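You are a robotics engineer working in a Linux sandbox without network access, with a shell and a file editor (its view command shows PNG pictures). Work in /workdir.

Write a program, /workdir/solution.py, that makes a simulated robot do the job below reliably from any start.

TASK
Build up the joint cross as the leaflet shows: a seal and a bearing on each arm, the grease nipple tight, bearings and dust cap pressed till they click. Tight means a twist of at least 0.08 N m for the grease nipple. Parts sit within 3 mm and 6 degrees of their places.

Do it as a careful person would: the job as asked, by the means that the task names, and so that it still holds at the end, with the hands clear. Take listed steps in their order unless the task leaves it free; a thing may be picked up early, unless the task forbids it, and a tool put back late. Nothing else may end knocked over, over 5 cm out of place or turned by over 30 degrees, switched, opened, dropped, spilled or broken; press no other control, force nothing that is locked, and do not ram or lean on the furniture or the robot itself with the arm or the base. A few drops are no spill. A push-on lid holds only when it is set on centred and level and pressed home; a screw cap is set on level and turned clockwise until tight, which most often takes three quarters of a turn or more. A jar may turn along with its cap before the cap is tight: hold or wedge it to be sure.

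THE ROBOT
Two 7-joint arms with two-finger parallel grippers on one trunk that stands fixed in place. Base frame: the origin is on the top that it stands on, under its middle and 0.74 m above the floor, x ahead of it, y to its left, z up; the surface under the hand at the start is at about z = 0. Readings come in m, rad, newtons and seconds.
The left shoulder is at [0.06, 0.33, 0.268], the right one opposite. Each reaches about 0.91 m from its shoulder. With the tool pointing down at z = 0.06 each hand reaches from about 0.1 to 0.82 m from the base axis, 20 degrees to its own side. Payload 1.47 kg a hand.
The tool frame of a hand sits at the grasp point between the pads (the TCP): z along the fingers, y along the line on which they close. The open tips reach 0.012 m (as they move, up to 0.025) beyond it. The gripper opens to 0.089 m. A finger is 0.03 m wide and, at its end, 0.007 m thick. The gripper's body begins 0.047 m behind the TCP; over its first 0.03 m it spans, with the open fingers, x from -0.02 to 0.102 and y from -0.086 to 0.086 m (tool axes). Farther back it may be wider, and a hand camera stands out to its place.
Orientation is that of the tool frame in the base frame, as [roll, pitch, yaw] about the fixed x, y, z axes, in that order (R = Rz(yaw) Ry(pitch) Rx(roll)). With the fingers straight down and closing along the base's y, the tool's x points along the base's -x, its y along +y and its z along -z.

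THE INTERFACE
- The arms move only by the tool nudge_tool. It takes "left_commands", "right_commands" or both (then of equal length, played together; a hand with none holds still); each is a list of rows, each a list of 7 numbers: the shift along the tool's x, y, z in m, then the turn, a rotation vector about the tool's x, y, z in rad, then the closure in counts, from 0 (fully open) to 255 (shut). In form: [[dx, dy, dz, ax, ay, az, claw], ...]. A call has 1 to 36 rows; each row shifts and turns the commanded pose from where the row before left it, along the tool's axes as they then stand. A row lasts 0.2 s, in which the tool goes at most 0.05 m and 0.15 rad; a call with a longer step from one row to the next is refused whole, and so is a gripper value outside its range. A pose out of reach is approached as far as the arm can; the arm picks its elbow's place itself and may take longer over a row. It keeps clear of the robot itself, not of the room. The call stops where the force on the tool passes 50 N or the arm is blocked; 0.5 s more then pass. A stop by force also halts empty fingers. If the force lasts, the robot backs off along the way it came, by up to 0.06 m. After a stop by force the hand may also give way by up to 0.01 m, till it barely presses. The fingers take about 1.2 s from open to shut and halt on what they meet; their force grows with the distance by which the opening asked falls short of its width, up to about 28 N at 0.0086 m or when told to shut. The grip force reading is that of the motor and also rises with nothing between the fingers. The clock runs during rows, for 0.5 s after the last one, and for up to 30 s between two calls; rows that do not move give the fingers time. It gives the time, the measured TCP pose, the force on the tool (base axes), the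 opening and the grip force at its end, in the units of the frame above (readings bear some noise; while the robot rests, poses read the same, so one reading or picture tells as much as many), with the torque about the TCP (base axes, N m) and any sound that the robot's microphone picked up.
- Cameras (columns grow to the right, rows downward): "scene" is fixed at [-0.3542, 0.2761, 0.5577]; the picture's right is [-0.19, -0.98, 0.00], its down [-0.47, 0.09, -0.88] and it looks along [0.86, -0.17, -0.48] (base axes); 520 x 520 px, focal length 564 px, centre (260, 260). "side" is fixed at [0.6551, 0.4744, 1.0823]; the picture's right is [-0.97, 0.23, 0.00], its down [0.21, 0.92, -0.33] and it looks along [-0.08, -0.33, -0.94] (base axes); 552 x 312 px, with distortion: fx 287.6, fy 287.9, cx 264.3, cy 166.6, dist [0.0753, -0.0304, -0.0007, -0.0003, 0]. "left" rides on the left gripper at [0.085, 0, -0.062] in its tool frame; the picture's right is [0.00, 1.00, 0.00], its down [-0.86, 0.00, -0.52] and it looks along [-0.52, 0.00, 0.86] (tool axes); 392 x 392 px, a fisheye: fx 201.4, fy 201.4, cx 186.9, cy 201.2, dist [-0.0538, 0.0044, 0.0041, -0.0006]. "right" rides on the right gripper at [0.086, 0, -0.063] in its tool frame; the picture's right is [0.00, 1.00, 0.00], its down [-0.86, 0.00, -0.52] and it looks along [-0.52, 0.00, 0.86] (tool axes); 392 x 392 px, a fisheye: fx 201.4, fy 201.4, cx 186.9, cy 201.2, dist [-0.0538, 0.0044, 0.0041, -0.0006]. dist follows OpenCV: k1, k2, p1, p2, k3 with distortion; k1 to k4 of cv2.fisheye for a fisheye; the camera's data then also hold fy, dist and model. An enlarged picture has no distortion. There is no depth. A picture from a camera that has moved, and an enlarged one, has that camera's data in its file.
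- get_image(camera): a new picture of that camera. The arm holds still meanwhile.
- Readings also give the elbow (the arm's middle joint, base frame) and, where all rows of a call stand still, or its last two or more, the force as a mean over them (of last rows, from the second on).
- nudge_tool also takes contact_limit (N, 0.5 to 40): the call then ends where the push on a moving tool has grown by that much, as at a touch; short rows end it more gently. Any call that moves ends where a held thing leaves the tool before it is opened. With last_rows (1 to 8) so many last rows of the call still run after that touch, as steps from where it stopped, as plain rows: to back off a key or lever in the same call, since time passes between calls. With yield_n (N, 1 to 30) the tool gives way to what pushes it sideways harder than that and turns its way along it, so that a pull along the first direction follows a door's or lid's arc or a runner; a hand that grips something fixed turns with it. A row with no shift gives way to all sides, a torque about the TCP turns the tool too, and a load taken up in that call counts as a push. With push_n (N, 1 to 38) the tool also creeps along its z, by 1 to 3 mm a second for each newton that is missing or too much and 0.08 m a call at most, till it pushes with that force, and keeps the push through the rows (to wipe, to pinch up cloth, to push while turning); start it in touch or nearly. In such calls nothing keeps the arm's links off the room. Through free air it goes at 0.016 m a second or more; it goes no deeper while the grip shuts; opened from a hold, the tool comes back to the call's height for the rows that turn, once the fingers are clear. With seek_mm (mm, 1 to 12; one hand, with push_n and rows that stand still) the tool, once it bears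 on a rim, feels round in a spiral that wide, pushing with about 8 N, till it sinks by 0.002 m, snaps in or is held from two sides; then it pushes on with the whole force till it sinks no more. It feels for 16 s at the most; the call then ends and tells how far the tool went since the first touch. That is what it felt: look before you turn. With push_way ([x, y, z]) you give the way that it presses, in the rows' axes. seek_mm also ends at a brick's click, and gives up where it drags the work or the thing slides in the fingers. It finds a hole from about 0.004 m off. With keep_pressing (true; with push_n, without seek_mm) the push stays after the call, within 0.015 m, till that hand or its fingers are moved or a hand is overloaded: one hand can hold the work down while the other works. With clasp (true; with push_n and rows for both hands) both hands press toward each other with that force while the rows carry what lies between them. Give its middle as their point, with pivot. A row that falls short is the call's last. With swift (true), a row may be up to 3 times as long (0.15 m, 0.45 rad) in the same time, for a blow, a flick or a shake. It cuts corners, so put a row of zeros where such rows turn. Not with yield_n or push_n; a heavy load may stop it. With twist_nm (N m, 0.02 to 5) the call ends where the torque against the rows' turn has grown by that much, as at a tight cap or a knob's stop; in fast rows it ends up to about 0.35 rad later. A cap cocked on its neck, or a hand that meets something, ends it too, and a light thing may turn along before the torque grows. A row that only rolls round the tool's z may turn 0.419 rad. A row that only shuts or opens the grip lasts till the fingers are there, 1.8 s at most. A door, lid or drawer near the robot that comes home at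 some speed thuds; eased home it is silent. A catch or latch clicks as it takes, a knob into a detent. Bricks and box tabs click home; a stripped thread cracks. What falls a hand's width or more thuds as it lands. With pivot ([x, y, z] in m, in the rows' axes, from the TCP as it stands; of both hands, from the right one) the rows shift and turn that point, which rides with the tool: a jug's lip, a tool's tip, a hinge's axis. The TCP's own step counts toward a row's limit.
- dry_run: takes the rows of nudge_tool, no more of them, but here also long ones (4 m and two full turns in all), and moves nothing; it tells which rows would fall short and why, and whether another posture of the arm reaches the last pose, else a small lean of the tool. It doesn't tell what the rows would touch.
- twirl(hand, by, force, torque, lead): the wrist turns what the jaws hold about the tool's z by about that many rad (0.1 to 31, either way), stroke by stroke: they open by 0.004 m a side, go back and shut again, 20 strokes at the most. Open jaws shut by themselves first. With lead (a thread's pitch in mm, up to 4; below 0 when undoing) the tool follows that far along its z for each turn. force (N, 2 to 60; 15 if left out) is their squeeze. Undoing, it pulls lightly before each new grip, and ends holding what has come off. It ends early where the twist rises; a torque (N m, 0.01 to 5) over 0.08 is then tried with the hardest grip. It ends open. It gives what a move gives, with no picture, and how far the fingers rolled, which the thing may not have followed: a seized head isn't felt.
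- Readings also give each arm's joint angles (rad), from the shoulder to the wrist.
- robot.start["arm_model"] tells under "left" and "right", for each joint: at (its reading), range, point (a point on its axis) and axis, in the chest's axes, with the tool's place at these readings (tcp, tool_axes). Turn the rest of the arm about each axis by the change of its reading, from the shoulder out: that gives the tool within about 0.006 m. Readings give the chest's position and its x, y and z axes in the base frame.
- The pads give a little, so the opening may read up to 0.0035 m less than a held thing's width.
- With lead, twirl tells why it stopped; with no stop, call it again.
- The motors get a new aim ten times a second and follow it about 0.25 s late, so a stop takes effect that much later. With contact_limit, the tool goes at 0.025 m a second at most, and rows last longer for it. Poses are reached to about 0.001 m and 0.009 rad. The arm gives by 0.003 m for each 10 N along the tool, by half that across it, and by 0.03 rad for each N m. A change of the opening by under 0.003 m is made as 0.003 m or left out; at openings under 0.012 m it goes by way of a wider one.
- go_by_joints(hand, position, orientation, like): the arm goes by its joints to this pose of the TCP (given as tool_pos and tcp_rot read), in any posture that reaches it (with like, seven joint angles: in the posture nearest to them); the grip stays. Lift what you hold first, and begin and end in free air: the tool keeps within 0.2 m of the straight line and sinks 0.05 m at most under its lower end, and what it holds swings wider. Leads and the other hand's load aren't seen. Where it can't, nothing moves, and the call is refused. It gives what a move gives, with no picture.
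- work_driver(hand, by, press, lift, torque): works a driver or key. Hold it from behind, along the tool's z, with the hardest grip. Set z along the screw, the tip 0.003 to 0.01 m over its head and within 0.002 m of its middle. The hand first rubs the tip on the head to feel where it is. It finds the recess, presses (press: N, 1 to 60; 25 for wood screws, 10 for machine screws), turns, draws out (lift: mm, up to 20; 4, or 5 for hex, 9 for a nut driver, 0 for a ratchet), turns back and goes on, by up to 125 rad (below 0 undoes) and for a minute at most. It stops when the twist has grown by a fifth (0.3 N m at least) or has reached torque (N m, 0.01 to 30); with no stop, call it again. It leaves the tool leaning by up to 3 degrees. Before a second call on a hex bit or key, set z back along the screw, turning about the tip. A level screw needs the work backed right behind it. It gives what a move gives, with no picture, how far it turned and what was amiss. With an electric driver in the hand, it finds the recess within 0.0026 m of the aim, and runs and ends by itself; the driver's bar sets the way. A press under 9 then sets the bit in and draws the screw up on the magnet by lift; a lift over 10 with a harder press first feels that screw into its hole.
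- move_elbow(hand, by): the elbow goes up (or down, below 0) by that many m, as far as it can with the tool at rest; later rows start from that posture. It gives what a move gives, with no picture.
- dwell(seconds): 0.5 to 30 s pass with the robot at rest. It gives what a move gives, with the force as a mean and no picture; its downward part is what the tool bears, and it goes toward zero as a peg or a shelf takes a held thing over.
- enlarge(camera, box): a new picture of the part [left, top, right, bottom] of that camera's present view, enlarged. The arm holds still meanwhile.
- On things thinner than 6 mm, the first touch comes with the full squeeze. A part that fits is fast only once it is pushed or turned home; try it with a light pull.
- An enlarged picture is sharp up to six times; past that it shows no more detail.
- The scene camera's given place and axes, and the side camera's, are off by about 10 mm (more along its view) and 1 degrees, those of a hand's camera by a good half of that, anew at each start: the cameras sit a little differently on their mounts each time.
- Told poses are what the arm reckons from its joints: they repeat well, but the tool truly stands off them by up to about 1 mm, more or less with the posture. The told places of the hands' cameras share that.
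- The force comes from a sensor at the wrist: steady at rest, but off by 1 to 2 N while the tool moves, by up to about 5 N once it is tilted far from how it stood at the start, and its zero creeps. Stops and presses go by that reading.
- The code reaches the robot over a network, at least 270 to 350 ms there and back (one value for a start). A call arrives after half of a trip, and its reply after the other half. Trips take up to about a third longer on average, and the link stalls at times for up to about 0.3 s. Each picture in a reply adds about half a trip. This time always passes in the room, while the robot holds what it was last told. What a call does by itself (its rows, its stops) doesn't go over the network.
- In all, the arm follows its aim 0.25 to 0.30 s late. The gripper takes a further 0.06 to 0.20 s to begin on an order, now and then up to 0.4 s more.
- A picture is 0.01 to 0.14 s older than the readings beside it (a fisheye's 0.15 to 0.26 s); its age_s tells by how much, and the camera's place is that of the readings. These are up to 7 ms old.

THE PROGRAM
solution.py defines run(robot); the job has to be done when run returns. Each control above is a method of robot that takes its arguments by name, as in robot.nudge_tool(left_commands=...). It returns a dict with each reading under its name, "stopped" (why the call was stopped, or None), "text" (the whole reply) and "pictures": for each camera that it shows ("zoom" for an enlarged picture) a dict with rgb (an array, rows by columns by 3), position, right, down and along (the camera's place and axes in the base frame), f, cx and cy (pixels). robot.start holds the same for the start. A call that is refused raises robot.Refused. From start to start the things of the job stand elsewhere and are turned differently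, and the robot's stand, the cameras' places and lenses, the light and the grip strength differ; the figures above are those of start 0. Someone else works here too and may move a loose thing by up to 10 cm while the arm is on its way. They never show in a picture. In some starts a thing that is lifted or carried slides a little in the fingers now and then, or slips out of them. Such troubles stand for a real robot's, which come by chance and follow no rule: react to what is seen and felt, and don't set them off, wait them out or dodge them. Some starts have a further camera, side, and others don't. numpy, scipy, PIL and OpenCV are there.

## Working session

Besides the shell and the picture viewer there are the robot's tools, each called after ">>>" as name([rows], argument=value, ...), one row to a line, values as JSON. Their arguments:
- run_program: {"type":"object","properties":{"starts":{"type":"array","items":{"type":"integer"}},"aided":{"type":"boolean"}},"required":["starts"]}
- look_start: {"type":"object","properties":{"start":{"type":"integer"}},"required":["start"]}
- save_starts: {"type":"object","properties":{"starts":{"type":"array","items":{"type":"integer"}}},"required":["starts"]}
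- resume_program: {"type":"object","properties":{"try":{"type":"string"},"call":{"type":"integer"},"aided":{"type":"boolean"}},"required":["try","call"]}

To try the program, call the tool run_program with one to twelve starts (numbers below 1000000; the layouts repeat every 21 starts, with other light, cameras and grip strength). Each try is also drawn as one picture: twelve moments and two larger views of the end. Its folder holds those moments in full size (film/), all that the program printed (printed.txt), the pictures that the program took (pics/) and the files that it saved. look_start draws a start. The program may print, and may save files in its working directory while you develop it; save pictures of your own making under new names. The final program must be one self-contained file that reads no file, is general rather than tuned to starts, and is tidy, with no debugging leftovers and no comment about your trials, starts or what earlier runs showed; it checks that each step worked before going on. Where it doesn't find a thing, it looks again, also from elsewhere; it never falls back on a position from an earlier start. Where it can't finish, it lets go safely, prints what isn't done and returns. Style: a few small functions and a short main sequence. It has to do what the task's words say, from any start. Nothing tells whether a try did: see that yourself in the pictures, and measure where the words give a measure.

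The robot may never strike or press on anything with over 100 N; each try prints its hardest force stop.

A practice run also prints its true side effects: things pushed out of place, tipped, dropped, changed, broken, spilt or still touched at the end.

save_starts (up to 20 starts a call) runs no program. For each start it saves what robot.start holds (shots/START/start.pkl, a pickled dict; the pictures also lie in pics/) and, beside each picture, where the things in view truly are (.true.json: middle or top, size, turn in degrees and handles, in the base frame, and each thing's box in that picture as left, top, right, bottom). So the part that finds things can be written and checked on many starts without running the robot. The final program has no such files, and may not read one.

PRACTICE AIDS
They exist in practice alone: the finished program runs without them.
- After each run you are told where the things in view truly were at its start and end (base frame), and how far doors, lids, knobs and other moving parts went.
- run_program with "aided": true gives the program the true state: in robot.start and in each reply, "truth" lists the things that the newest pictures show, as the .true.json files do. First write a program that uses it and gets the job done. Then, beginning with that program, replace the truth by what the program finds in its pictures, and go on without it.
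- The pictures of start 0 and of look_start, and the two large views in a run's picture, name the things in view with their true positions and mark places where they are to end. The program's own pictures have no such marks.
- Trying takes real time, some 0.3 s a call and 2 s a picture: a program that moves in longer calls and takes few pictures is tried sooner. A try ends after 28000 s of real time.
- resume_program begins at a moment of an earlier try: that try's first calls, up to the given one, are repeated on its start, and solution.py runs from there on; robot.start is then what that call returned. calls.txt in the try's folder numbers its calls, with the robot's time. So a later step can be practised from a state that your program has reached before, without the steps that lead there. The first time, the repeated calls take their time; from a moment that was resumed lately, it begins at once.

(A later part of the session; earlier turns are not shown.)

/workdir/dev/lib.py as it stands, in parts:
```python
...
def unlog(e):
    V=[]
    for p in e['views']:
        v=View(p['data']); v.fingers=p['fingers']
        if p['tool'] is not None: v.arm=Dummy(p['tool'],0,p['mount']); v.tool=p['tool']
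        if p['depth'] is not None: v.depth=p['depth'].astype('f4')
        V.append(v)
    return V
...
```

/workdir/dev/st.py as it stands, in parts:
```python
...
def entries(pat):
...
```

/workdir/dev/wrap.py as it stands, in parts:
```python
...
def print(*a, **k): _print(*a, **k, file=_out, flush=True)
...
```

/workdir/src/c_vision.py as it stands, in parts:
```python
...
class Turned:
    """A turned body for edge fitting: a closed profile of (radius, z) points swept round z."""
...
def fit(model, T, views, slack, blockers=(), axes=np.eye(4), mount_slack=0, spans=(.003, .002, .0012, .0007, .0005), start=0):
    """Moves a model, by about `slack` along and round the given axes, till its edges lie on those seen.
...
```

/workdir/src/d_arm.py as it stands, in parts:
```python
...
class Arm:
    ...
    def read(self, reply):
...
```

```bash
cd /workdir && cat src/f_job.py
```

```text
# ---------------------------------------------------------------- the room, and finding things in it

def turned_over(kind, place, view):
    """Whether a view shows a bearing the other way round than this pose has it. Its needles are of brass."""
    def warmth(*radii):
        pixels = view.project(carry(place, np.vstack([loop(radius, .0134 * np.sign(facing)) for radius in radii])))[0]
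        red, _, blue = view.light[tuple(np.clip(pixels, 0, view.size - 1).astype(int).T[::-1])].T
        return np.median(np.log(red / blue))

    facing = unit((view.camera() - place)[:3, 3]) @ place[:3, 2]
    return kind is BEARING and abs(facing) > .3 and (warmth(.012, .018, .023) > warmth(.028) + .13) != (facing > 0)


class Thing:
    """A thing where it was last seen (None while held or lost). It may ride on a stand or be in a seat.

    `last` is the place where it was lost, `balked` lists the arms that found no way to it, and `handy`
    tells that it has been set down to be taken up anew.
    """

    def __init__(self, kind, place=None, stand=None):
        self.kind, self.pose, self.stand, self.last = kind, place, stand, None
        self.seat, self.failures, self.balked = None, 0, []
        self.fast = self.done = self.handy = False

    def lose(self, place):
        self.pose = self.stand = self.seat = None
        self.fast, self.handy, self.last = False, False, place[:3, 3] * [1, 1, 0]


class Job:
    """The robot with what is known of the bench and the things on it. One arm works at a time."""

    def __init__(self, robot):
        self.robot, self.arms = robot, [Arm(robot, side) for side in MIRROR]
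        self.arm = self.bench = self.cross = None
        self.things, self.random = [], np.random.default_rng(0)

    def of_kind(self, kind):
        return [thing for thing in self.things if thing.kind is kind]

    def other(self, arm):
        return self.arms[arm is self.arms[0]]

    def clutter(self, *but):
        return [item for thing in self.things if thing.pose is not None and thing not in but
                for item in placed(thing.pose, thing.kind.solids)]

    def solids(self, arm, *but, parked=False):
        """All that an arm has to keep off."""
        other = self.other(arm)
        return (MAST + placed(self.bench, WALLS) + self.clutter(*but)
                + [solid(pose(ball[:3]), ball[3] + .015) for ball in other.balls(other.parking if parked else None) if ball[3] > .015])

    def places(self, step, margin=.02):
        return carry(self.bench, grid(np.arange(margin - .7, .7 - margin, step), np.arange(margin - .42, .42 - margin, step), 0))

    def view(self, picture, arm=None):
        view = View(picture, arm)
        view.hide(np.vstack([each.balls() for each in self.arms] + [chain((0, 0, .04, .055), (-.015, 0, .1, .03), (-.3, 0, .95, .03), gap=.03)]))
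        return view

    def look(self, camera):
        arm = next((arm for arm in self.arms if arm.side == camera), None)
        return self.view(self.robot.get_image(camera=camera)['pictures'][camera], arm)

    def singling_out(self, thing, views):
        """The views with the other known things covered."""
        cover = [moved(each.pose, each.kind.balls) for each in self.things if each.pose is not None and thing not in (each, each.stand)]
        return [view.without(np.vstack(cover + [np.zeros((0, 4))])) for view in views]

    def spot(self, thing, views, places, step, rests=None):
        """Where the colours of a thing show best: pose and likeness."""
        kind, views = thing.kind, self.singling_out(thing, views)
        places = places[distance(self.clutter(thing, *(each for each in self.things if each.kind is not kind)), places) > .02]
        return max((search(views, kind.marks, places, step, 23, rest) for rest in rests or kind.rests), key=lambda item: item[1])

    def track(self, thing, views):
        """Follows a thing, with all that rides on it, as far as it may have been moved. Tells whether it shows."""
        old, kind = thing.pose, thing.kind
        new, score = self.spot(thing, views, disc(old[:3, 3], .125, .012 if len(kind.marks) > 60 else .007), .01,
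                               [shifted(old, old[:3, 3] * [-1, -1, 0])])
        if score < .45:
            return False
        if score < likeness(self.singling_out(thing, views), kind.marks, old) + .2:
            new = old
        alike = headings(new, 360 if kind is HOLDER else 10 if kind.holds and abs(old[2, 2]) > .5 else 180)
        new = min(alike, key=lambda T: gap_between(T, old))
        if kind is CRADLE or kind is HOLDER:
            fitted, _, found = max((fit(kind.model, T, views, [.004, .004, 0, 0, 0, .06], self.clutter(thing),
                                        spans=(.008, .006, .004, .003, .002, .0015)) for T in (old, new)), key=lambda item: item[2])
            new = fitted if found > .45 else new if gap_between(old, new) > .025 else old
        self.shift(thing, new)
        return True

    def shift(self, thing, new):
        change = new @ inv(thing.pose)
        for each in self.things:
            if each is thing or each.stand is thing:
                each.pose = change @ each.pose

    # ------------------------------------------------------------ getting about

    def travel(self, arm, q):
        """Takes an arm to a posture through free air. Tells whether a way was found."""
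        nodes = route(arm.side, arm.q, q, arm.hand(), self.solids(arm))
        try:
            for node in [] if nodes is None else nodes[1:]:
                arm.swing(node)
        except self.robot.Refused:
            return False
        return nodes is not None

    def go(self, arm, paths, width=None, but=(), costs=0):
        """Takes an arm to the start of the easiest of these paths, and gives that path's index."""
        index, q, cost = ways(arm.side, paths, hand_balls(arm.width if width is None else width), self.solids(arm, *but))
        cost = cost + (costs + np.zeros(len(paths)))[index] + .08 * norm(q - arm.q, axis=1)
        for _ in range(min(len(cost), 5)):
            best = np.argmin(cost)
            if self.travel(arm, q[best]):
                return index[best]
            cost = cost + 2 * np.exp(-norm(q - q[best], axis=1))
        raise Trouble(f'the {arm.side} arm finds no way')

    def watch(self, arm, place, far, leans=(0, .3, -.3, .6, -.6, .9, -.9), shun=(), past=()):
        """Points a hand camera at a place from that far off: if it can, not from the sides to shun, and past some solids."""
        paths, costs = [], []
        for lean, yaw in product(leans, np.arange(0, 6.2, .52)):
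            T = frame((0, 0, 0), -Z, heading(yaw)) @ pose(turn=lean * Y)
            camera = T @ arm.mount
            paths.append([shifted(T, place - far * camera[:3, 2] - camera[:3, 3])])
            free = distance(past, place - np.outer(np.arange(.03, .15, .01), camera[:3, 2]), .03).min()
            costs.append(abs(lean - leans[0]) - 60 * free + sum(np.exp(2 * (heading(yaw) @ old[:3, 0] - 1)) for old in shun))
        self.go(arm, paths, costs=np.array(costs))
        arm.rest()

    def choose_parking(self, arm):
        """A posture well clear of the room, the work and the other arm."""
        q = self.random.uniform([-2.9, -1.2, -.3, .7, -.3, .5, 0], [2.9, .3, .3, 2.7, .3, 1.9, 0], (800, 7)) + arm.q * [0, 0, 0, 0, 0, 0, 1]
        gap = np.minimum(clearance(arm.side, q, arm.hand(), self.solids(arm)).min(1), .04)
        busy = [solid(pose(thing.pose[:3, 3] * [1, 1, 0]), .1, .55) for thing in self.things if thing.kind is not LEAFLET and thing.pose is not None]
        busy.append(solid(pose(carry(MIRROR[self.other(arm).side], SHOULDER[None])[0]), .25))
        middles = arm_balls(arm.side, q, arm.hand()[-6:])[0]
        room = distance(busy, middles, .4).mean(1) + .1 * np.minimum(middles[:, -6:, 2].min(1), .35)
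        return q[np.argsort(.012 * norm(q - arm.q, axis=1) - room - 10 * gap)]

    def engage(self, arm):
        """Sets an arm to work, with the other one out of its way."""
        if arm is not self.arm:
            other = self.other(arm)
            if not any(self.travel(other, q) for q in [other.parking, *self.choose_parking(other)[:30:6]]):
                raise Trouble(f'the {other.side} arm cannot make way')
            other.parking, self.arm = other.q, arm
        if not arm.calibrated:
            self.calibrate(arm)

    # ------------------------------------------------------------ measuring

    def cross_model(self):
        """The edges of the cross with its bearings, and the bulk of the other things."""
        firm = [part for part in self.of_kind(BEARING) if part.done]
        return (CROSS.model + [Turned(BEARING_PROFILE, at=BEARING.joint.seats[part.seat]) for part in firm], self.clutter(self.cross, *firm))

    def calibrate(self, arm):
        """Measures the cross and the hand camera's true place together, from several sides."""
        views, (model, blockers), first = [], self.cross_model(), not self.other(arm).calibrated
        if first:
            self.watch(arm, self.cross.pose[:3, 3], .38)
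            if not self.track(self.cross, [self.look(arm.side)]):
                self.seek(self.cross)
        for far, lean in ((.32, 0), (.2, .1), (.28, .6), (.2, -.1), (.24, .35)) * 2:
            cross, arm.mount = self.cross.pose, MOUNT
            self.watch(arm, cross[:3, 3] + .06 * Z, far, (lean, lean + .25, lean - .25), [view.tool for view in views])
            views.append(arm.close_up(cross[:3, 3] + .06 * Z, .125))
            if len(views) < 5:
                continue
            for seen, spans in (([view.tinted(GREEN) for view in views], (.025, .02, .015, .01, .007, .005)),
                                (views, (.005, .004, .003, .002, .0012, .0007, .0005, .0005))):
                cross, change, found = fit(model, cross, seen, [.01, .01, .001, 0, 0, .05], blockers,
                                           mount_slack=[.006, .006, .01, .015, .015, .015], spans=spans)
                arm.mount = arm.mount @ change
            if found > .55:
                if first:
                    self.cross.pose = shifted(cross, -cross[2, 3] * Z)
                arm.bias, arm.calibrated = (self.cross.pose - cross)[:3, 3], True
                arm.pose, arm.aim = shifted(arm.pose, arm.bias), shifted(arm.aim, arm.bias)
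                return
        raise Trouble('the cross cannot be measured')

    def survey(self):
        """Finds the bench with its walls, the leaflet, the cross and the cradles in the first pictures."""
        arms = {arm.side: arm for arm in self.arms}
        views = [self.view(picture, arms.get(camera)) for camera, picture in self.robot.start['pictures'].items()]
        span = np.arange(-.6, .61, .1)
        self.bench = search(views, BENCH_MARKS, grid(span, span, 0), .1, 35)[0]
        leaflet, self.cross = Thing(LEAFLET), Thing(CROSS)
        self.things += [leaflet, self.cross, Thing(CRADLE), Thing(CRADLE)]
        leaflet.pose = self.spot(leaflet, views, self.places(.05, .1), .05)[0]
        # The wall is on the long side where the leaflet stands, and no camera is behind it.
        across = carry(inv(self.bench), np.array([leaflet.pose[:3, 3]] + [view.camera()[:3, 3] for view in views]))[:, 1]
        if across[0] - (across[1:] - across[1:].clip(-.5, .5)).sum() < 0:
            self.bench = self.bench @ pose(turn=np.pi * Z)
        self.cross.pose = self.spot(self.cross, views, self.places(.03, .08), .03)[0]
        for cradle in self.of_kind(CRADLE):
            place, score = self.spot(cradle, views, self.places(.03, .08), .03)
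            cradle.pose = place if score > .55 else None
        for arm in self.arms:
            arm.parking = self.choose_parking(arm)[0]

    def seek(self, thing):
        """Looks for a thing all over the bench, from one place after another, till a close look bears it out."""
        step = .03 if thing.kind is CRADLE or thing.kind is CROSS else .008
        near = self.cross.pose[:3, 3] if thing.last is None else thing.last
        places, spots, before = self.places(step), self.places(.26, .16), []
        for spot in [near, near, near, *spots[np.argsort(norm(spots - near, axis=1))]]:
            try:
                self.watch(self.arm, spot, .42, shun=before[-2:])
            except Trouble:
                continue
            before.append(self.arm.pose)
            view = self.look(self.arm.side)
            place, score = self.spot(thing, [view], places[np.isfinite(view.project(places)[1])], step)
            if score > .6:
                thing.pose = place
                if not thing.kind.holds or self.inspect(thing):
                    return
                places = places[norm(places[:, :2] - place[:2, 3], axis=1) > .03]
        raise Trouble(f'the {thing.kind.name} is nowhere to be seen')

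    def follow_stands(self, part, views):
        for stand in self.of_kind(CRADLE) + self.of_kind(HOLDER):
            if norm((stand.pose - part.pose)[:3, 3]) < .14:
                self.track(stand, views)

    def two_views(self, arm, part):
        """Wide and close pictures of a part from two sides, and the place where the two lines of sight meet."""
        place, wide, close, across = part.pose[:3, 3], [], [], []
        self.engage(arm)
        for _ in range(2):
            self.watch(arm, place, .2, shun=[view.tool for view in wide] or [arm.pose], past=self.clutter(part))
            wide.append(self.look(arm.side))
            self.follow_stands(part, wide[-1:])
            place = self.spot(part, wide[-1:], disc(place, .04, .008), .008)[0][:3, 3]
            close.append(arm.close_up(place, bulk(part.kind) + .025))
            ray = unit(place - wide[-1].camera()[:3, 3])
            across.append((1.01 * np.eye(3) - np.outer(ray, ray), place))
        return wide, close, np.linalg.solve(sum(A for A, _ in across), sum(A @ place for A, place in across))

    def inspect(self, part):
        """Goes to see how a loose part lies. Tells whether it is there; else it counts as lost."""
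        kind = part.kind
        try:
            wide, close, middle = self.two_views(self.arm, part)
        except Trouble:
            wide, close, middle = self.two_views(self.other(self.arm), part)
        leaning = [pose(turn=lean * Y) @ rest for rest in kind.rests if abs(rest[2, 2]) < .5 for lean in (.7, -.7)]
        guesses = [T for lie in kind.rests + leaning for T in headings(shifted(lie, middle - lie[:3, 3]), 30 if abs(lie[2, 2]) < .9 else 360)]
        place, found = best_fit(kind.model, guesses, close, [.004, .004, .004, .15, .15, .2], self.clutter(part))
        if found < .45 or max(likeness([view], kind.marks, place) for view in wide) < .45:
            part.lose(part.pose)
            return False
        if any(turned_over(kind, place, view) for view in close):
            place = place @ pose(turn=np.pi * X)
        for rest in kind.rests:
            if abs(place[2, 3] - rest[2, 3]) < .003 and abs(place[2, 2] - rest[2, 2]) < (.08 if abs(rest[2, 2]) < .5 else .003):
                place = pose((place - rest)[:3, 3] * [1, 1, 0], np.arctan2(place[1, 2], place[0, 2]) * Z) @ rest
        part.pose, part.stand = place, None
        return True

    def sight(self, arm, part):
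        """Measures where a loose part now is, from where the hand is. It counts as lost if it doesn't show."""
        wide, old, kind = [self.look(arm.side)], part.pose, part.kind
        self.follow_stands(part, wide)
        if not part.stand:
            self.track(part, wide)
        guesses = [part.pose] if part.stand else [old] + headings(part.pose, 360 if abs(old[2, 2]) > .5 else 30 if kind is NIPPLE else 90)
        view = arm.close_up(part.pose[:3, 3], bulk(kind) + .016)
        place, found = best_fit(kind.model, guesses, [view], [.003, .003, 0, 0, 0, .04 if part.stand else .2], self.clutter(part))
        part.pose = frame(place[:3, 3], place[:3, 2], old[:3, 0])
        if found < .42 or likeness(wide, kind.marks, place) < .3:
            part.lose(old)
```

```bash
cd /workdir && cat src/g_steps.py
```

```text
# ---------------------------------------------------------------- choosing how to handle a part

def pick_path(T, aside):
    return [T @ pose(-.08 * Z), T @ pose(-.04 * Z), T, shifted(T, aside + .008 * Z), shifted(T, aside + .07 * Z)]


def way_out(job, part):
    """How a part has to be drawn aside, if at all, before it can be lifted."""
    def merit(aside):
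        path = chain(0 * Z, aside + .008 * Z, aside + .07 * Z, gap=.012)[1:]
        return min((distance(solids, balls[:, :3] + path[:, None]) - balls[:, 3]).min(), .003) - .1 * norm(aside)

    balls, solids = moved(part.pose, part.kind.balls), job.clutter(part)
    return max([0 * Z, *loop(.055, 0, 24)], key=merit)


def place_path(T, run_up):
    return [shifted(T, .06 * Z - run_up), shifted(T, -run_up), T, T @ pose(-.06 * Z)]


def tilt(T):
    return np.arccos(np.clip(-T[2, 2], -1, 1))


# A place to bring a part to: the index if it is a seat, the pose, the last stretch of the way, the drawback.
Goal = namedtuple('Goal', 'seat pose run_up cost')


def free_seats(job, kind):
    """The seats that a part of this kind can go to."""
    taken, joint = [part.seat for part in job.of_kind(kind)], kind.joint
    seats = [(k, job.cross.pose @ seat @ pose(-joint.short * Z)) for k, seat in enumerate(joint.seats) if k not in taken]
    return [Goal(k, T, (joint.depth + .013) * T[:3, 2], 0) for k, T in seats]


def free_rests(job, part, arm):
    """Handy ways to set a part down, at roomy places on the bench."""
    places, shoulder = job.places(.04, .1), carry(MIRROR[arm.side], SHOULDER[None] * [1, 1, 0])
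    room = (distance(job.solids(arm, part, parked=True), places + .02 * Z, .14)
            - .3 * np.abs(norm(places - shoulder, axis=1) - .48) - .1 * norm(places - job.cross.pose[:3, 3], axis=1))
    return [Goal(None, T, -.03 * Z, 1.5 * k) for place in places[np.argsort(-room)[:12:6]] for k, rest in enumerate(part.kind.rests)
            for T in headings(shifted(rest, place), 45 if abs(rest[2, 2]) < .5 else 360)]


def deliveries(goals, held, step):
    """Tool paths that bring a part, held in this way, to one of the goals: paths, goals and costs."""
    found = [(place_path(T @ inv(held), goal.run_up), goal) for goal in goals for T in spins(goal.pose, step) if tilt(T @ inv(held)) < 1.6]
    return [path for path, _ in found], [goal for _, goal in found], np.array([goal.cost + .7 * tilt(path[2]) for path, goal in found])


def delivery_cost(arm, hold, tool, goals, solids, most):
    """The cost of the easiest delivery from a hold, looked for among the cheap goals first."""
    paths, _, costs = deliveries(goals, inv(tool), max(hold.step, 30))
    least = np.inf
    for batch in np.array_split(np.argsort(costs), len(costs) // 40 + 1):
        if len(batch) and costs[batch[0]] + .3 < min(least, most):
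            index, _, cost = ways(arm.side, [paths[k] for k in batch], hand_balls(hold.release), solids)
            least = min([least, *(cost + costs[batch][index])])
    return least


def plan(job, part, to_fit):
    """The best way to take a part: arm, hold, tool pose on the part, and whether it can then be fitted. Or None."""
    best, least, detour, aside = None, np.inf, 9 if part.handy else 2.5, way_out(job, part)
    choices = [(1.5 * (arm is not job.arm) + detour * (not direct) + 3 * part.balked.count(arm) + part.failures * job.random.uniform(0, 1),
                arm, hold, direct) for arm in job.arms for hold in part.kind.holds for direct in {False, to_fit and hold.fitting}]
    for extra, arm, hold, direct in sorted(choices, key=lambda choice: choice[0]):
        if extra > least:
            break
        solids, picks = job.solids(arm, part, parked=True), []
        for tool in hold.tools:
            tools = [T @ tool for T in spins(np.eye(4), hold.step) if tilt(part.pose @ T @ tool) < 1.25]
            if tools:
                index, _, cost = ways(arm.side, [pick_path(part.pose @ T, aside) for T in tools], hand_balls(hold.opening), solids)
                cost = cost + [.7 * tilt(part.pose @ tools[k]) for k in index] + part.failures * job.random.uniform(0, .5, len(cost))
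                picks += [(extra + cost.min(), tools[index[cost.argmin()]])] if len(cost) else []
        goals = free_seats(job, part.kind) if direct else free_rests(job, part, arm)
        for cost, tool in sorted(picks, key=lambda pick: pick[0]):
            cost += delivery_cost(arm, hold, tool, goals, solids, least - cost)
            if cost < least:
                best, least = (arm, hold, tool, direct), cost
    return best


# ---------------------------------------------------------------- handling a part

def take(arm, part, hold, path):
    """Grips a part that has just been measured, and lifts it."""
    above, _, there, drawn_out, lifted = path
    arm.settle(above)
    if not arm.slide(there, step=.005, rest=2, contact_limit=10):
        raise Trouble(f'the fingers met something on their way to the {part.kind.name}')
    arm.grip(0)
    arm.part, arm.hold, arm.held = part, hold, inv(there) @ part.pose
    if not arm.holding():
        arm.part = None
        arm.grip(hold.opening)
        raise Trouble(f'the fingers missed the {part.kind.name}')
    part.pose = part.stand = None
    if arm.slide(drawn_out, step=.005):
        arm.slide(lifted, step=.008)


def pick_up(job, part, to_fit):
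    """Goes to a part, measures it and takes it up. Tells whether it can be fitted from that hold."""
    for _ in range(5):
        if part.pose is None:
            job.seek(part)
        choice, expected = plan(job, part, to_fit), part.pose
        if choice is None:
            if job.inspect(part) and norm((expected - part.pose)[:3, 3]) < .002:
                raise Trouble(f'no hand can get at the {part.kind.name}')
            continue
        arm, hold, tool, direct = choice
        job.engage(arm)
        arm.grip(hold.opening)
        try:
            job.go(arm, [pick_path(expected @ tool, way_out(job, part))], but=[part])
        except Trouble:
            part.balked.append(arm)
            raise
        arm.rest()
        job.sight(arm, part)
        if part.pose is not None and gap_between(expected, part.pose) < .04:
            path = pick_path(part.pose @ tool, way_out(job, part))
            if len(ways(arm.side, [path], hand_balls(hold.opening), job.solids(arm, part))[0]):
                take(arm, part, hold, path)
                return direct
    raise Trouble(f'the {part.kind.name} could not be taken up')


def fetch(job, part):
    """Takes up a part so that it can be fitted. One that lies awkwardly is first moved to a handier place."""
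    for _ in range(4):
        if pick_up(job, part, True):
            return
        set_down(job, job.arm)
    raise Trouble(f'the {part.kind.name} cannot be held for fitting')


def bring(job, arm, goals, step):
    """Carries the held part to the run-up of the easiest goal, and gives that goal."""
    paths, goals, costs = deliveries(goals, arm.held, step)
    if not paths or not arm.holding():
        raise Trouble(f'the {arm.part.kind.name} cannot be carried on')
    best = job.go(arm, paths, arm.hold.release, costs=costs)
    if not arm.slide(paths[best][1], step=.005, rest=3, contact_limit=12):
        raise Trouble(f'the {arm.part.kind.name} did not get to its place')
    return goals[best]


def measure_held(job, arm, goal):
    """Measures how the part lies in the fingers, and gives the picture, which shows the way to the goal too."""
    kind, place = arm.part.kind, arm.pose @ arm.held
    view = arm.close_up(.7 * place[:3, 3] + .3 * goal[:3, 3], bulk(kind) + .025)
    slide, twist = min(bulk(kind) / 10, .003), .06 if arm.hold is SEAL.holds[1] else .015
    slack = [slide, .0005, slide, twist, .08, twist]
    place, found = best_fit(kind.model, spins(place, 30)[:2 if kind is NIPPLE else 1], [view], slack, job.clutter(), arm.pose)
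    if found < .45 or not arm.holding():
        raise Trouble(f'the {kind.name} is not in the fingers as it should be')
    arm.held = inv(arm.pose) @ place
    if turned_over(kind, place, view):
        arm.held = arm.held @ pose(turn=np.pi * X)
        raise Trouble('the bearing is held the wrong way round')
    return view


def lined_up(arm, goal):
    """The tool pose that puts the held part on the goal, turned no more than that takes."""
    return frame(goal[:3, 3], goal[:3, 2], (arm.pose @ arm.held)[:3, 0]) @ inv(arm.held)


def let_go(arm):
    arm.part.pose, arm.part = arm.pose @ arm.held, None
    arm.grip(arm.hold.release)
    arm.slide(arm.aim @ pose(-.06 * Z), step=.008, rest=3)


def set_down(job, arm, blind=False):
    """Sets the held part down on the bench, gently. If it can't be measured first, it has to be looked for again."""
    part, hold = arm.part, arm.part.kind.holds[0]
    goals = free_rests(job, part, arm)
    picks = [(k, T @ tool) for k, goal in enumerate(goals) for T in spins(goal.pose, 90) for tool in hold.tools if tilt(T @ tool) < .8]
    index = ways(arm.side, [pick_path(T, 0 * Z) for _, T in picks], hand_balls(hold.opening), job.solids(arm))[0]
    handy = {picks[i][0] for i in index}
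    _, goal, run_up, _ = bring(job, arm, [goal._replace(cost=goal.cost + 3 * (k not in handy)) for k, goal in enumerate(goals)], arm.hold.step)
    if not blind:
        measure_held(job, arm, goal)
    there = lined_up(arm, goal)
    arm.settle(shifted(there, -run_up / (1 if blind else 6)))
    arm.feel(shifted(there, -.001 * Z), -Z, 2)
    let_go(arm)
    part.pose, part.handy = goal, True
    if blind:
        part.lose(goal)


def put_on(job, arm):
    """Puts the held part on a free seat of the cross, presses it on and lets go."""
    part, joint = arm.part, arm.part.kind.joint
    seat, goal, run_up, _ = bring(job, arm, free_seats(job, part.kind), 15)
    way, clicks = unit(run_up), arm.clicks
    for miss in (0, .0008, .0014, .002):
        view, (model, blockers) = measure_held(job, arm, goal), job.cross_model()
        cross, _, found = fit(model, job.cross.pose, [view], [.0006, .0006, .0003, 0, 0, 0],
                              blockers + placed(arm.pose @ arm.held, part.kind.solids), spans=(.0015, .001, .0007, .0005))
        # A seal that comes a little high stretches over its arm; one that comes low is stopped by the fingers.
        aside = miss * unit(np.cross(way, job.random.normal(size=3))) + (part.kind is SEAL) * (.0007 + miss) * Z
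        there = shifted(lined_up(arm, goal), aside + (found > .4) * (cross - job.cross.pose)[:3, 3])
        arm.settle(shifted(there, -(joint.depth + .003) * way))
        if arm.feel(shifted(there, -.3 * joint.depth * way), way, min(joint.force, 10)) < .2 * joint.depth or not arm.holding():
            break
        arm.slide(shifted(there, -run_up), step=.005, rest=3)
    else:
        raise Trouble(f'the {part.kind.name} does not go on')
    if arm.clicks == clicks and arm.holding():
        arm.feel(shifted(there, .0025 * way), way, joint.force)
    arm.ease_off(way)
    part.seat, part.fast = seat, arm.clicks > clicks
    let_go(arm)


def reach_seat(job, part):
    """Brings empty fingers near a part and sees that it is on the cross. Gives the arm and its path from there."""
    joint = part.kind.joint
    seat = job.cross.pose @ joint.seats[part.seat]
    run_up = (joint.short + .012) * seat[:3, 2]
    paths = [place_path(T @ tool, run_up) for tool in joint.tools for T in spins(seat, 15) if tilt(T @ tool) < 1.3]
    for arm in (job.arm, job.other(job.arm)):
        if len(ways(arm.side, paths, hand_balls(joint.opening), job.solids(arm, part, parked=True))[0]):
            job.engage(arm)
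            arm.grip(joint.opening)
            path = paths[job.go(arm, paths, but=[part], costs=np.array([tilt(path[2]) for path in paths]))]
            arm.rest()
            short_of_seat(job, part)
            return arm, path
    raise Trouble(f'no hand can get at the {part.kind.name} on the cross')


def push_home(job, part):
    """Pushes a part on to its stop with empty fingers."""
    arm, (_, before, there, _) = reach_seat(job, part)
    way, clicks = unit((there - before)[:3, 3]), arm.clicks
    if not arm.slide(before, step=.005, contact_limit=10):
        raise Trouble(f'the fingers met something in front of the {part.kind.name}')
    arm.settle(before)
    arm.feel(shifted(there, .004 * way), way, part.kind.joint.force)
    part.fast |= arm.clicks > clicks or part.kind is SEAL
    arm.slide(shifted(there, -.008 * way), step=.004)
    arm.slide(arm.aim @ pose(-.06 * Z), step=.01, rest=3)


def screw_tight(job, part):
    """Turns the nipple in till the wrist feels the twist asked for."""
    arm, (_, before, there, _) = reach_seat(job, part)
    arm.settle(before)
    if not arm.slide(there, step=.002, rest=2, contact_limit=8):
        raise Trouble('the fingers met something round the grease nipple')
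    for _ in range(4):
        arm.read(job.robot.twirl(hand=arm.side, by=16, force=20, torque=.12, lead=1))
        part.fast = 'twist' in (arm.stopped or '')
        if arm.stopped:
            break
    arm.aim = arm.pose
    arm.grip(part.kind.joint.opening)
    arm.slide(arm.aim @ pose(-.06 * Z), step=.01, rest=3)


def short_of_seat(job, part):
    """Measures how far a part on the cross still is from home. It counts as lost if it doesn't show there."""
    kind, seat = part.kind, job.cross.pose @ part.kind.joint.seats[part.seat]
    view = job.arm.close_up(seat[:3, 3], bulk(kind) + .02)
    guesses = [T @ pose(-short * Z) for short in np.arange(0, kind.joint.short + .007, .003)
               for T in spins(seat, 20)[:3 if kind is NIPPLE else 1]]
    place, found = best_fit(kind.model, guesses, [view], [.0005, .0005, .003, .01, .01, .1 * (kind is NIPPLE)], job.clutter(part), seat, ())
    if found < .35:
        part.lose(seat)
        raise Trouble(f'the {kind.name} is no longer on the cross')
    part.pose = place
    return (seat - place)[:3, 3] @ seat[:3, 2]


def mount(job, part):
    """Fits one part, or goes on with it, and checks that it is home. One that stays jammed is to come off again."""
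    again = part.seat is not None
    if not again:
        fetch(job, part)
        put_on(job, job.arm)
    if again or not part.fast:
        (screw_tight if part.kind is NIPPLE else push_home)(job, part)
    short = short_of_seat(job, part)
    part.done = part.fast and short < .002
    if not part.done:
        if again and short > .5 * part.kind.joint.depth and part.kind is not NIPPLE:
            part.seat, part.fast = None, False
            job.inspect(part)
        raise Trouble(f'the {part.kind.name} is not home')


def recover(job):
    """Gets the working hand empty and into free air after a step that failed."""
    arm = job.arm
    for blind in (False, False, True, True, True):
        arm.rest()
        arm.aim = arm.pose
        if arm.part and not arm.holding():
            arm.part.lose(arm.pose)
            arm.part = None
        for back in (arm.pose @ pose(-.05 * Z), shifted(arm.pose, .05 * Z)):
            if len(ways(arm.side, [[back]], hand_balls(arm.width), job.solids(arm))[0]):
                arm.slide(back, step=.005, contact_limit=15)
                break
        try:
            return arm.part and set_down(job, arm, blind)
        except Trouble as trouble:
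            print(trouble)
    # No way was found to a free place: the part is lowered on to whatever lies below it.
    arm.slide(shifted(arm.pose, -arm.pose[2, 3] * Z), contact_limit=4)
    part = arm.part
    let_go(arm)
    part.lose(part.pose)


# ---------------------------------------------------------------- the job

def take_stock(job):
    """Finds the parts: the rings in their cradles, the cap on its holder and the nipple."""
    middle = job.cross.pose[:3, 3]
    job.engage(min(job.arms, key=lambda arm: abs(norm(carry(MIRROR[arm.side], SHOULDER[None]) - middle) - .5)))
    for cradle in job.of_kind(CRADLE):
        if cradle.pose is None:
            job.seek(cradle)
        job.things += [Thing(kind, cradle.pose @ slot, cradle) for kind in (SEAL, BEARING) for slot in SLOTS[kind.name]]
    holder = Thing(HOLDER)
    job.seek(holder)
    job.things += [holder, Thing(CAP, holder.pose @ PEG, holder), Thing(NIPPLE)]


def clear_away(job, nipple):
    """Lays the nipple aside if the bearings would bar the way to it."""
    if nipple.pose is None:
        job.seek(nipple)
    if norm((nipple.pose - job.cross.pose)[:2, 3]) < .145:
        pick_up(job, nipple, False)
        set_down(job, job.arm)


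def attempt(job, step, part):
    """Tries a step. If it fails, the hand is cleared and the failure is counted against the part."""
    try:
        step(job, part)
        return True
    except Trouble as trouble:
        print(trouble)
        part.failures += 1
        recover(job)
        return False


def mount_all(job, kind):
    """Fits all parts of a kind, the nearest first. A part that gives trouble again and again waits for the others."""
    def order(part):
        return part.failures // 3, not part.failures, 0 if part.pose is None else norm((part.pose - job.cross.pose)[:2, 3])

    while left := [part for part in job.of_kind(kind) if not part.done]:
        part = min(left, key=order)
        if part.failures > 6:
            raise Trouble(f'the {kind.name} could not be fitted')
        attempt(job, mount, part)


def run(robot):
    job = Job(robot)
    try:
        job.survey()
        take_stock(job)
        any(attempt(job, clear_away, *job.of_kind(NIPPLE)) for _ in range(3))
        for kind in (SEAL, BEARING, NIPPLE, CAP):
            mount_all(job, kind)
    except (Trouble, robot.Refused) as trouble:
        print('Stopped:', trouble)
    if job.arm:
        job.travel(job.arm, job.arm.parking)
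    for kind in (SEAL, BEARING, NIPPLE, CAP):
        missing = len(kind.joint.seats) - sum(part.done for part in job.of_kind(kind))
        if missing:
            print(f'Not done: {missing} x {kind.name}')
```

```bash
cd /workdir && cat dev/h5.py; echo ------; cat dev/wrap.py; echo ------; cat dev/dbg3.py; echo -----; cat dev/st.py; echo ----; cat dev/drop.py; cat dev/mkdrop.sh; cat dev/dl.sh; cat dev/show.sh; cat dev/msg.sh
```

```text
exec(open('/workdir/dev/st.py').read().split("if __name__")[0])
E=[e for e in entries('019') if e['name']=='bearing']
def prof(r=.0298,h=.0133,c=.001,g=(-.003,-.0013),ri=.0251):
    return [(0,-h),(r-c,-h),(r,c-h)]+[(r,z) for z in g]+[(r,h-c),(r-c,h),(ri,h),(0,h)] if c else [(0,-h),(r,-h)]+[(r,z) for z in g]+[(r,h),(ri,h),(0,h)]
for kw in eval(sys.argv[1]):
    M=[Turned(prof(**kw))]; out=[]
    for fn in ('sight','measure_held','short_of_seat'):
        b=[];f=[]
        for e in [e for e in E if e['fn']==fn]:
            R,_,found=fit(M,e['R'],unlog(e),e['slack'],e['blockers'],e['axes']); b.append((e['truth']-R[:3,3])@R[:3,:3]*1000); f.append(found)
        b=np.array(b); out.append('%s z %.1f sd %.2f f %s'%(fn[:5],np.median(b[:,2]),norm(b.std(0)),np.percentile(f,[0,50]).round(2)))
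    print(kw,' | '.join(out),flush=True)
------


# ---- development logging
import pickle, time, sys
np.set_printoptions(precision=4, suppress=True, linewidth=200)
_out = open('log.txt', 'w')
_print = print
def print(*a, **k): _print(*a, **k, file=_out, flush=True)
_LOG, _T, _TRUTH = [], [0], [[]]
def _pack(v): return dict(data=v.data, tool=v.tool if v.arm else None, mount=v.arm.mount if v.arm else None, fingers=v.fingers, depth=v.depth.astype('f2') if v.depth.min() < 9 else None)
def _name(model): return next((k.name for k in (SEAL, BEARING, NIPPLE, CAP, CRADLE, HOLDER) if k.model is model), 'cross')
def _err(name, T):
    c = [t for t in _TRUTH[0] if name in t['name'] and 'cradle' not in t['name'] and 'holder' not in t['name']]
    if not c: return ''
    t = min(c, key=lambda t: norm(t['centre'] - T[:3, 3])); return 'truth-fit %s' % (1000 * (t['centre'] - T[:3, 3])).round(1)
_fit, _best, _depth = fit, best_fit, [0]
def _note(model, T, views, slack, blockers, axes, R, found, k):
    print('   #%d %s %s found %.2f at %s moved %s turn %s %s' % (len(_LOG), sys._getframe(2).f_code.co_name.replace('<genexpr>', 'track'), _name(model), found, R[:3, 3], (1000 * (R - T)[:3, 3] @ axes[:3, :3]).round(1), (turn_of(R @ inv(T)) @ axes[:3, :3]).round(3), _err(_name(model), R)))
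    if _name(model) == 'cross' and views[0].light.min() >= 100: return
    _LOG.append(dict(name=_name(model), T=T, views=[_pack(v) for v in views], slack=slack, blockers=blockers, axes=axes, R=R, found=found, k=k))
def fit(model, T, views, slack, blockers=(), axes=np.eye(4), **k):
    r = _fit(model, T, views, slack, blockers, axes, **k)
    if not _depth[0]:
        _note(model, T, views, slack, blockers, axes, r[0], r[2], k)
        if 'mount_slack' in k: print('   mount', (views[0].arm.mount @ r[1])[:3, 3], turn_of(views[0].arm.mount @ r[1]))
    return r
def best_fit(model, guesses, views, slack, blockers, axes=np.eye(4), *a):
    _depth[0] = 1; r = _best(model, guesses, views, slack, blockers, axes, *a); _depth[0] = 0
    _note(model, guesses[0], views, slack, blockers, axes, r[0], r[1], {}); return r
_spot = Job.spot
def _sp(job, kind, views, places, *a, **k):
    r = _spot(job, kind, views, places, *a, **k); print('   spot', kind.kind.name, '%.2f' % r[1], r[0][:3, 3].round(3), 'x', r[0][:3, 0].round(2), 'z', r[0][:3, 2].round(2)); return r
Job.spot = _sp
class _Spy:
    def __init__(s, r): s.r, s.start, s.Refused, s.n = r, r.start, r.Refused, 0
    def __getattr__(s, name):
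        def call(**k):
            s.n += 1
            try: r = getattr(s.r, name)(**k)
            except s.r.Refused as e: print('   REFUSED', s.n, name, str(e)[:150], np.round(k.get('like', 0), 2)); raise
            _T[0] = r.get('t', _T[0]); _TRUTH[0] = r.get('truth', _TRUTH[0])
            extra = {a: b for a, b in r.items() if a not in ('stopped', 'text', 't', 'truth', 'pictures') and not a.startswith(('left_', 'right_', 'chest', 'stopped in', 'stops so', 'left joints', 'right joints', 'head'))}
            side = k.get('hand') or ('left' if 'left_commands' in k else 'right')
            if 'camera' not in k and (r.get('stopped') or extra or 'contact_limit' in k and k['contact_limit'] != 12 and 'V' in _OPT):
                print('   call', s.n, name, (r.get('stopped') or '').replace('stopped in ','').replace('the force on the tool ','')[:45], str(extra or '')[:150], 'p', np.array(r[side + '_tool_pos']), 'F', r[side + '_wrist_force'], 'w', r[side + '_grip_width'])
            if name == 'go_by_joints':
                d = np.abs(np.array(r[side + '_joint angles']) - k['like']).max()
                if d > .25: print('   posture off', s.n, np.round(k['like'], 2), r[side + '_joint angles'])
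            _N[0] = s.n
            return r
        return call
_N, _OPT = [0], 'V'
def _trace(name, fmt):
    f = globals()[name]
    def g(*a):
        print('[%d t%.0f] %s %s' % (_N[0], _T[0], name, fmt(*a))); return f(*a)
    globals()[name] = g
_trace('take', lambda arm, part, hold, path: '%s %s hold %d tilt %d aside %.2f' % (arm.side, part.kind.name, [h is hold for h in part.kind.holds].index(True), np.degrees(tilt(path[2])), norm((path[3] - path[2])[:2, 3])))
_trace('put_on', lambda job, arm: 'w %.4f' % arm.width); _trace('set_down', lambda job, arm, *a: 'w %.4f' % arm.width)
_trace('push_home', lambda job, part: ''); _trace('screw_tight', lambda job, part: ''); _trace('mount', lambda job, part: '==== ' + part.kind.name); _trace('clear_away', lambda job, part: '===='); _trace('recover', lambda job: '!!!!')
_run = run
def run(robot):
    t = time.process_time()
    try: _run(_Spy(robot))
    except Exception:
        import traceback; print(traceback.format_exc())
    finally:
        pickle.dump(_LOG, open('log.pkl', 'wb')); print('END calls', _N[0], 't', _T[0], 'cpu', round(time.process_time() - t))
------
# dbg3.py layout run idx : why is there no plan for the part at this logged pose
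__name__='x'
exec(open('/workdir/dev/dry.py').read())
S=int(sys.argv[1]); e=log(sys.argv[2])[int(sys.argv[3])]; F=Fake(S); job=Job(F); job.survey(); take_stock(job)
kind={k.name:k for k in (SEAL,BEARING,NIPPLE,CAP)}[e['name']]
part=min(job.of_kind(kind),key=lambda p:0 if p.pose is None else norm((p.pose-job.cross.pose)[:2,3])); part.pose,part.stand=e['R'],None
aside=way_out(job,part); print('z',part.pose[:3,2],'aside',aside)
for arm in job.arms:
    solids=job.solids(arm,part,parked=True)
    for hi,hold in enumerate(kind.holds):
        for ti,tool in enumerate(hold.tools):
            Ts=[part.pose@T@tool for T in spins(np.eye(4),hold.step) if tilt(part.pose@T@tool)<1.25]
            if not Ts: continue
            P=np.array([pick_path(T,aside) for T in Ts]); hand=hand_balls(hold.opening); m=carry(P,hand[:,:3]); g=(np.minimum(distance(solids,m,.05),m[...,2])-hand[:,3]).min(2)
            c=ways(arm.side,P,hand,solids)[2]
            if len(c) or ti%2==0 and arm is job.arm: print(arm.side,hi,ti,'n',len(Ts),'free',(g.min(1)>0).sum(),'best g',g[g.min(1).argmax()].round(4),'ways',len(c),c.min().round(2) if len(c) else '', 'rest %.2f'%delivery_cost(arm,hold,tool,free_rests(job,part,arm),solids,99) if len(c) else '')
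-----
exec(open('/workdir/dev/lib.py').read())
import re,os
def entries(pat):
    for d in sorted(glob.glob('/workdir/runs/'+pat+'*')):
        if not os.path.exists(d+'/log.pkl'): continue
        L=pickle.load(open(d+'/log.pkl','rb')); prev=''; step=''
        for line in open(d+'/log.txt'):
            if line.startswith('['): step=line.split()[2]; n=0
            m=re.match(r'\s+#(\d+) (\w+) .*truth-fit \[(.*)\]',line)
            if m:
                e=L[int(m[1])]; e.update(fn=m[2],truth=e['R'][:3,3]+np.array(m[3].split(),float)/1000,run=os.path.basename(d),i=int(m[1]),step=step,n=n); n+=1
                yield e
if __name__=='__main__':
    E=list(entries('018'))
    for name in ('seal','bearing','grease nipple','dust cap'):
        S=[e for e in E if e['name']==name and e['fn']=='measure_held' and e['n']==0 and e['step']=='put_on']
        a=np.array([(e['truth']-e['T'][:3,3])@e['axes'][:3,:3] for e in S])*1000; b=np.array([(e['truth']-e['R'][:3,3])@e['axes'][:3,:3] for e in S])*1000
        print(name,len(S),'nominal',np.median(a,0).round(1),a.std(0).round(1),'fit',np.median(b,0).round(1),b.std(0).round(1))
        print('   big',[(e['run'][9:],e['i'],x.round(1).tolist(),y.round(1).tolist()) for e,x,y in zip(S,a,b) if norm(x)>3 or norm(y)>3])
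        S=[e for e in E if e['name']==name and e['fn']=='sight' and e['found']>.42]
        b=np.array([(e['truth']-e['R'][:3,3]) for e in S])*1000
        print('   sight',len(S),np.median(np.abs(b),0),[(e['run'][9:],e['i'],round(float(e['found']),2),y.round(1).tolist()) for e,y in zip(S,b) if norm(y)>3][:12])
----


# ---- development: drop tests
def _drop(job, arm, rng):
    part = arm.part
    paths, goals, costs = deliveries(free_seats(job, part.kind), arm.held, 15)
    index, q, cost = ways(arm.side, paths, hand_balls(arm.hold.release), job.solids(arm))
    best = np.argmin(cost + costs[index] + .08 * norm(q - arm.q, axis=1) + rng.uniform(0, .3, len(q)))
    nodes = route(arm.side, arm.q, q[best], arm.hand(), job.solids(arm))
    f = rng.uniform(0, 1.15); u = min(f, .999) * (len(nodes) - 1); k = int(u)
    for node in nodes[1:k + 1]: arm.swing(node)
    arm.swing(nodes[k] + (u - k) * (nodes[k + 1] - nodes[k]))
    way = unit((tool_poses(arm.side, nodes[-1])[0] - arm.pose)[:3, 3] * [1, 1, 0] + .01 * rng.normal(size=3) * [1, 1, 0])
    if f > 1: arm.slide(paths[index[best]][1], step=.01); way = 0 * way
    print('DROP', part.kind.name, '%.2f' % f, (arm.pose @ arm.held)[:3, 3].round(2))
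    arm.claw = int(255 * (1 - arm.hold.opening / OPEN))
    arm.slide(shifted(arm.aim, .04 * way + .003 * Z), step=.0101, rest=3); arm.grip(0)
def _cycle(job, part): fetch(job, part)
def _run(robot):
    job = Job(robot); rng = np.random.default_rng(int(abs(robot.start['left_tool_pos'][0] + 3 * robot.start['right_tool_pos'][2]) * 1e4) + _SEED)
    job.survey(); take_stock(job)
    for kind, n in _PLAN:
        part = min(job.of_kind(kind), key=lambda p: 0 if p.pose is None else norm((p.pose - job.cross.pose)[:2, 3]))
        for i in range(n + 1):
            part.failures, calls = 0, _N[0]
            ok = any(attempt(job, _cycle, part) for _ in range(4))
            print('RESULT', kind.name, i, ok, _N[0] - calls)
            if not ok: break
            if i < n: _drop(job, job.arm, rng); recover(job)
            else: set_down(job, job.arm)
sh /workdir/dev/mk.sh dev; cat /workdir/dev/drop.py >> /workdir/solution.py; echo "_PLAN, _SEED = $1, $2" >> /workdir/solution.py
# dl.sh try: short log of drop tests
grep  "^   #.*\(inspect\|sight\) \|^\[.*take\|^[a-zA-Z]\|^  File" /workdir/runs/$1*/log.txt | sed -e 's/  */ /g; s/0\./\./g; s/moved.*truth-fit/e/; s/found //; s/^\[[0-9]* t[0-9]*\] //; s/grease //; s/dust //; s/ seal//; s/ bearing//;s/ aside .00//; s/\(\.[0-9][0-9][0-9]\)[0-9]/\1/g; s/at \[ */[/' | awk '/DROP/{f=1} f' | grep -v "sight.*e \[ *-\?1\?\.[0-9]* *-\?1\?\.[0-9]* *-\?1\?\.[0-9]* *\]" | tr '\n' '|' | sed 's/|DROP/\nDROP/g' | cut -c1-${2:-600}
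echo
# show.sh try [from-pattern]: condensed log
f=$(ls -d /workdir/runs/$1*)/log.txt
grep -v '^   call [0-9]* nudge_tool   p' $f | sed -e 's/stopped in //; s/(right hand)/R/; s/(left hand)/L/; s/  */ /g; s/0\./\./g' | cut -c1-${2:-170}
# messages of tries
for d in /workdir/runs/$1*; do echo "== $(basename $d): $(grep -v '^   \|^\[' $d/log.txt | uniq -c | sed 's/^ *//; s/^1 //; s/the //g' | tr '\n' ';' | cut -c1-${2:-420})"; done
```

```bash
cd /workdir && export OMP_NUM_THREADS=1 && cat > dev/h6.py <<'EOF'
exec(open('/workdir/dev/st.py').read().split("if __name__")[0])
E=[e for e in entries('019') if e['name']=='seal'][::2]+[e for e in entries('021') if e['name']=='seal' and e['fn']=='inspect' and norm(e['truth']-e['R'][:3,3])<.002]
def prof(r=.0288,h=.005,c=.001,ri=.0224,ci=0.):
    a=[(ri,-h+ci),(ri+ci,-h)] if ci else [(ri,-h)]
    b=[(r-c,-h),(r,c-h)] if c else [(r,-h)]
    return a+b+[(x,-z) for x,z in (a+b)[::-1]]
for kw in eval(sys.argv[1]):
    M=[Turned(prof(**kw))]; out=[]
    for fn in ('sight','measure_held','short_of_seat','inspect'):
        b=[];f=[]
        for e in [e for e in E if e['fn']==fn][:14]:
            R,_,found=fit(M,e['R'],unlog(e),e['slack'],e['blockers'],e['axes']); b.append((e['truth']-R[:3,3])@(e['axes'][:3,:3])*1000); f.append(found)
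        b=np.array(b); out.append('%s %s sd %.2f f %s'%(fn[:5],np.median(b,0).round(1),norm(b.std(0)),np.percentile(f,[0,50]).round(2)))
    print(kw,' | '.join(out),flush=True)
EOF
time python dev/h6.py "[dict(c=0),dict(c=.001),dict(c=.001,ci=.001),dict(c=.001,ci=.001,r=.029,ri=.022),dict(c=.0006,ci=.0006,r=.029,ri=.022),dict(c=.0015,ci=.0015,r=.029,ri=.022)]"
```

```text
Traceback (most recent call last):
  File "/workdir/dev/h6.py", line 2, in <module>
    E=[e for e in entries('019') if e['name']=='seal'][::2]+[e for e in entries('021') if e['name']=='seal' and e['fn']=='inspect' and norm(e['truth']-e['R'][:3,3])<.002]
                                                                        ~~~~~~~^^^^^^^
  File "<string>", line 11, in entries
UnboundLocalError: cannot access local variable 'n' where it is not associated with a value

real	0m0.517s
user	0m0.387s
sys	0m0.103s
```

```bash
cd /workdir && export OMP_NUM_THREADS=1 && sed -i "s/prev=''; step=''/prev=''; step=''; n=0/" dev/st.py && time python dev/h6.py "[dict(c=0),dict(c=.001),dict(c=.001,ci=.001),dict(c=.001,ci=.001,r=.029,ri=.022),dict(c=.0006,ci=.0006,r=.029,ri=.022),dict(c=.0015,ci=.0015,r=.029,ri=.022)]"
```

```text
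{'c': 0} sight [ 0.5 -0.4  0. ] sd 0.87 f [0.65 0.92] | measu [-0.2 -0.   0.3] sd 0.79 f [0.93 1.  ] | short [-0.5 -0.   0.1] sd 0.92 f [0.76 0.82] | inspe [-0.8  0.4  0.7] sd 1.05 f [0.58 0.69]
{'c': 0.001} sight [ 0.4 -0.4  0. ] sd 0.83 f [0.59 0.89] | measu [-0.4 -0.   0.4] sd 0.81 f [0.82 0.89] | short [-1.  -0.   0.3] sd 0.82 f [0.77 0.83] | inspe [-0.6  0.2  0.2] sd 0.80 f [0.49 0.61]
{'c': 0.001, 'ci': 0.001} sight [ 0.5 -0.4  0. ] sd 0.90 f [0.47 0.89] | measu [-0.4 -0.   0.4] sd 0.81 f [0.82 0.89] | short [-0.6 -0.1  0.5] sd 0.88 f [0.51 0.66] | inspe [-0.8  0.4  0.8] sd 1.61 f [0.39 0.43]
{'c': 0.001, 'ci': 0.001, 'r': 0.029, 'ri': 0.022} sight [ 0.5 -0.4  0. ] sd 0.86 f [0.52 0.89] | measu [ 0.1  0.  -0.2] sd 0.80 f [0.83 0.88] | short [-0.8 -0.1  0.2] sd 0.80 f [0.71 0.74] | inspe [-0.8  0.5  0.6] sd 1.19 f [0.49 0.51]
{'c': 0.0006, 'ci': 0.0006, 'r': 0.029, 'ri': 0.022} sight [ 0.5 -0.4  0. ] sd 0.93 f [0.52 0.66] | measu [ 0.2 -0.  -0.3] sd 0.88 f [0.71 0.79] | short [-0.7 -0.   0.2] sd 0.83 f [0.72 0.75] | inspe [-0.7  0.4  0.5] sd 1.01 f [0.55 0.6 ]
{'c': 0.0015, 'ci': 0.0015, 'r': 0.029, 'ri': 0.022} sight [ 0.5 -0.4  0. ] sd 0.89 f [0.46 0.61] | measu [-0.3 -0.1  0.2] sd 0.75 f [0.64 0.68] | short [-0.7 -0.1  0.7] sd 0.89 f [0.43 0.46] | inspe [-0.9  0.4  0.1] sd 1.21 f [0.38 0.41]
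real	0m17.658s
user	0m17.564s
sys	0m0.080s
```

```bash
cd /workdir && export OMP_NUM_THREADS=1 && grep -n "#1[4-9] \|#2[0-2] " runs/021_start44/log.txt | cut -c1-220; cat dev/ov.py; python dev/ov.py 021_start44 16
```

```text
53:   #14 sight seal found 0.94 at [ 0.4268 -0.1431  0.029 ] moved [-0.2 -0.3  0. ] turn [0.   0.   3.14] truth-fit [0.2 0.1 0. ]
55:   #15 sight seal found 0.92 at [ 0.4266 -0.143   0.029 ] moved [-0.1  0.1  0. ] turn [0.    0.    0.002] truth-fit [0.4 0.  0. ]
66:   #16 inspect seal found 0.48 at [ 0.3751 -0.0755  0.0054] moved [ 1.2  2.6 -5.8] turn [-0.413 -0.22  -2.1  ] truth-fit [-1.1 -2.5 -0.4]
68:   #17 sight seal found 0.46 at [ 0.3741 -0.0769  0.0054] moved [-0.9 -1.5 -0. ] turn [0.   0.   2.91] truth-fit [-0.1 -1.1 -0.4]
70:   #18 sight seal found 0.36 at [ 0.3751 -0.0822  0.0054] moved [ 1.  -5.3 -0. ] turn [-0.     0.     1.196] truth-fit [-1.1  4.2 -0.4]
75:   #19 inspect seal found 0.75 at [ 0.3735 -0.0783  0.0047] moved [-3.5  0.7 -0.3] turn [-2.021 -0.282 -2.109] truth-fit [0.5 0.3 0.3]
77:   #20 sight seal found 0.67 at [ 0.3734 -0.0781  0.005 ] moved [-0.2  0.2  0. ] turn [0.    0.    0.198] truth-fit [ 0.6  0.1 -0. ]
81:   #21 measure_held seal found 0.89 at [ 0.4352 -0.1561  0.0552] moved [-3.4  0.3  2.8] turn [ 0.011  0.008 -0.01 ] truth-fit [-0.2  1.1  2.8]
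83:   #22 sight seal found 0.92 at [ 0.4318 -0.1536  0.029 ] moved [-2.2  0.2  0. ] turn [ 0.     0.    -3.088] truth-fit [ 0.2 -0.4  0. ]
# ov.py run idx... : overlays of logged fits
exec(open('/workdir/dev/lib.py').read())
L=log(sys.argv[1]); ims=[]
for i in map(int,sys.argv[2:]):
    e=L[i]
    for v in unlog(e)[:6]:
        m=model_of(e); im=overlay(v,[(m,e['R'])],420/max(v.size),e['blockers']); cv2.putText(im,'%d %.2f'%(i,e['found']),(4,16),0,.55,(0,255,255),1); ims.append(im)
sheet(ims,min(3,len(ims)))
```

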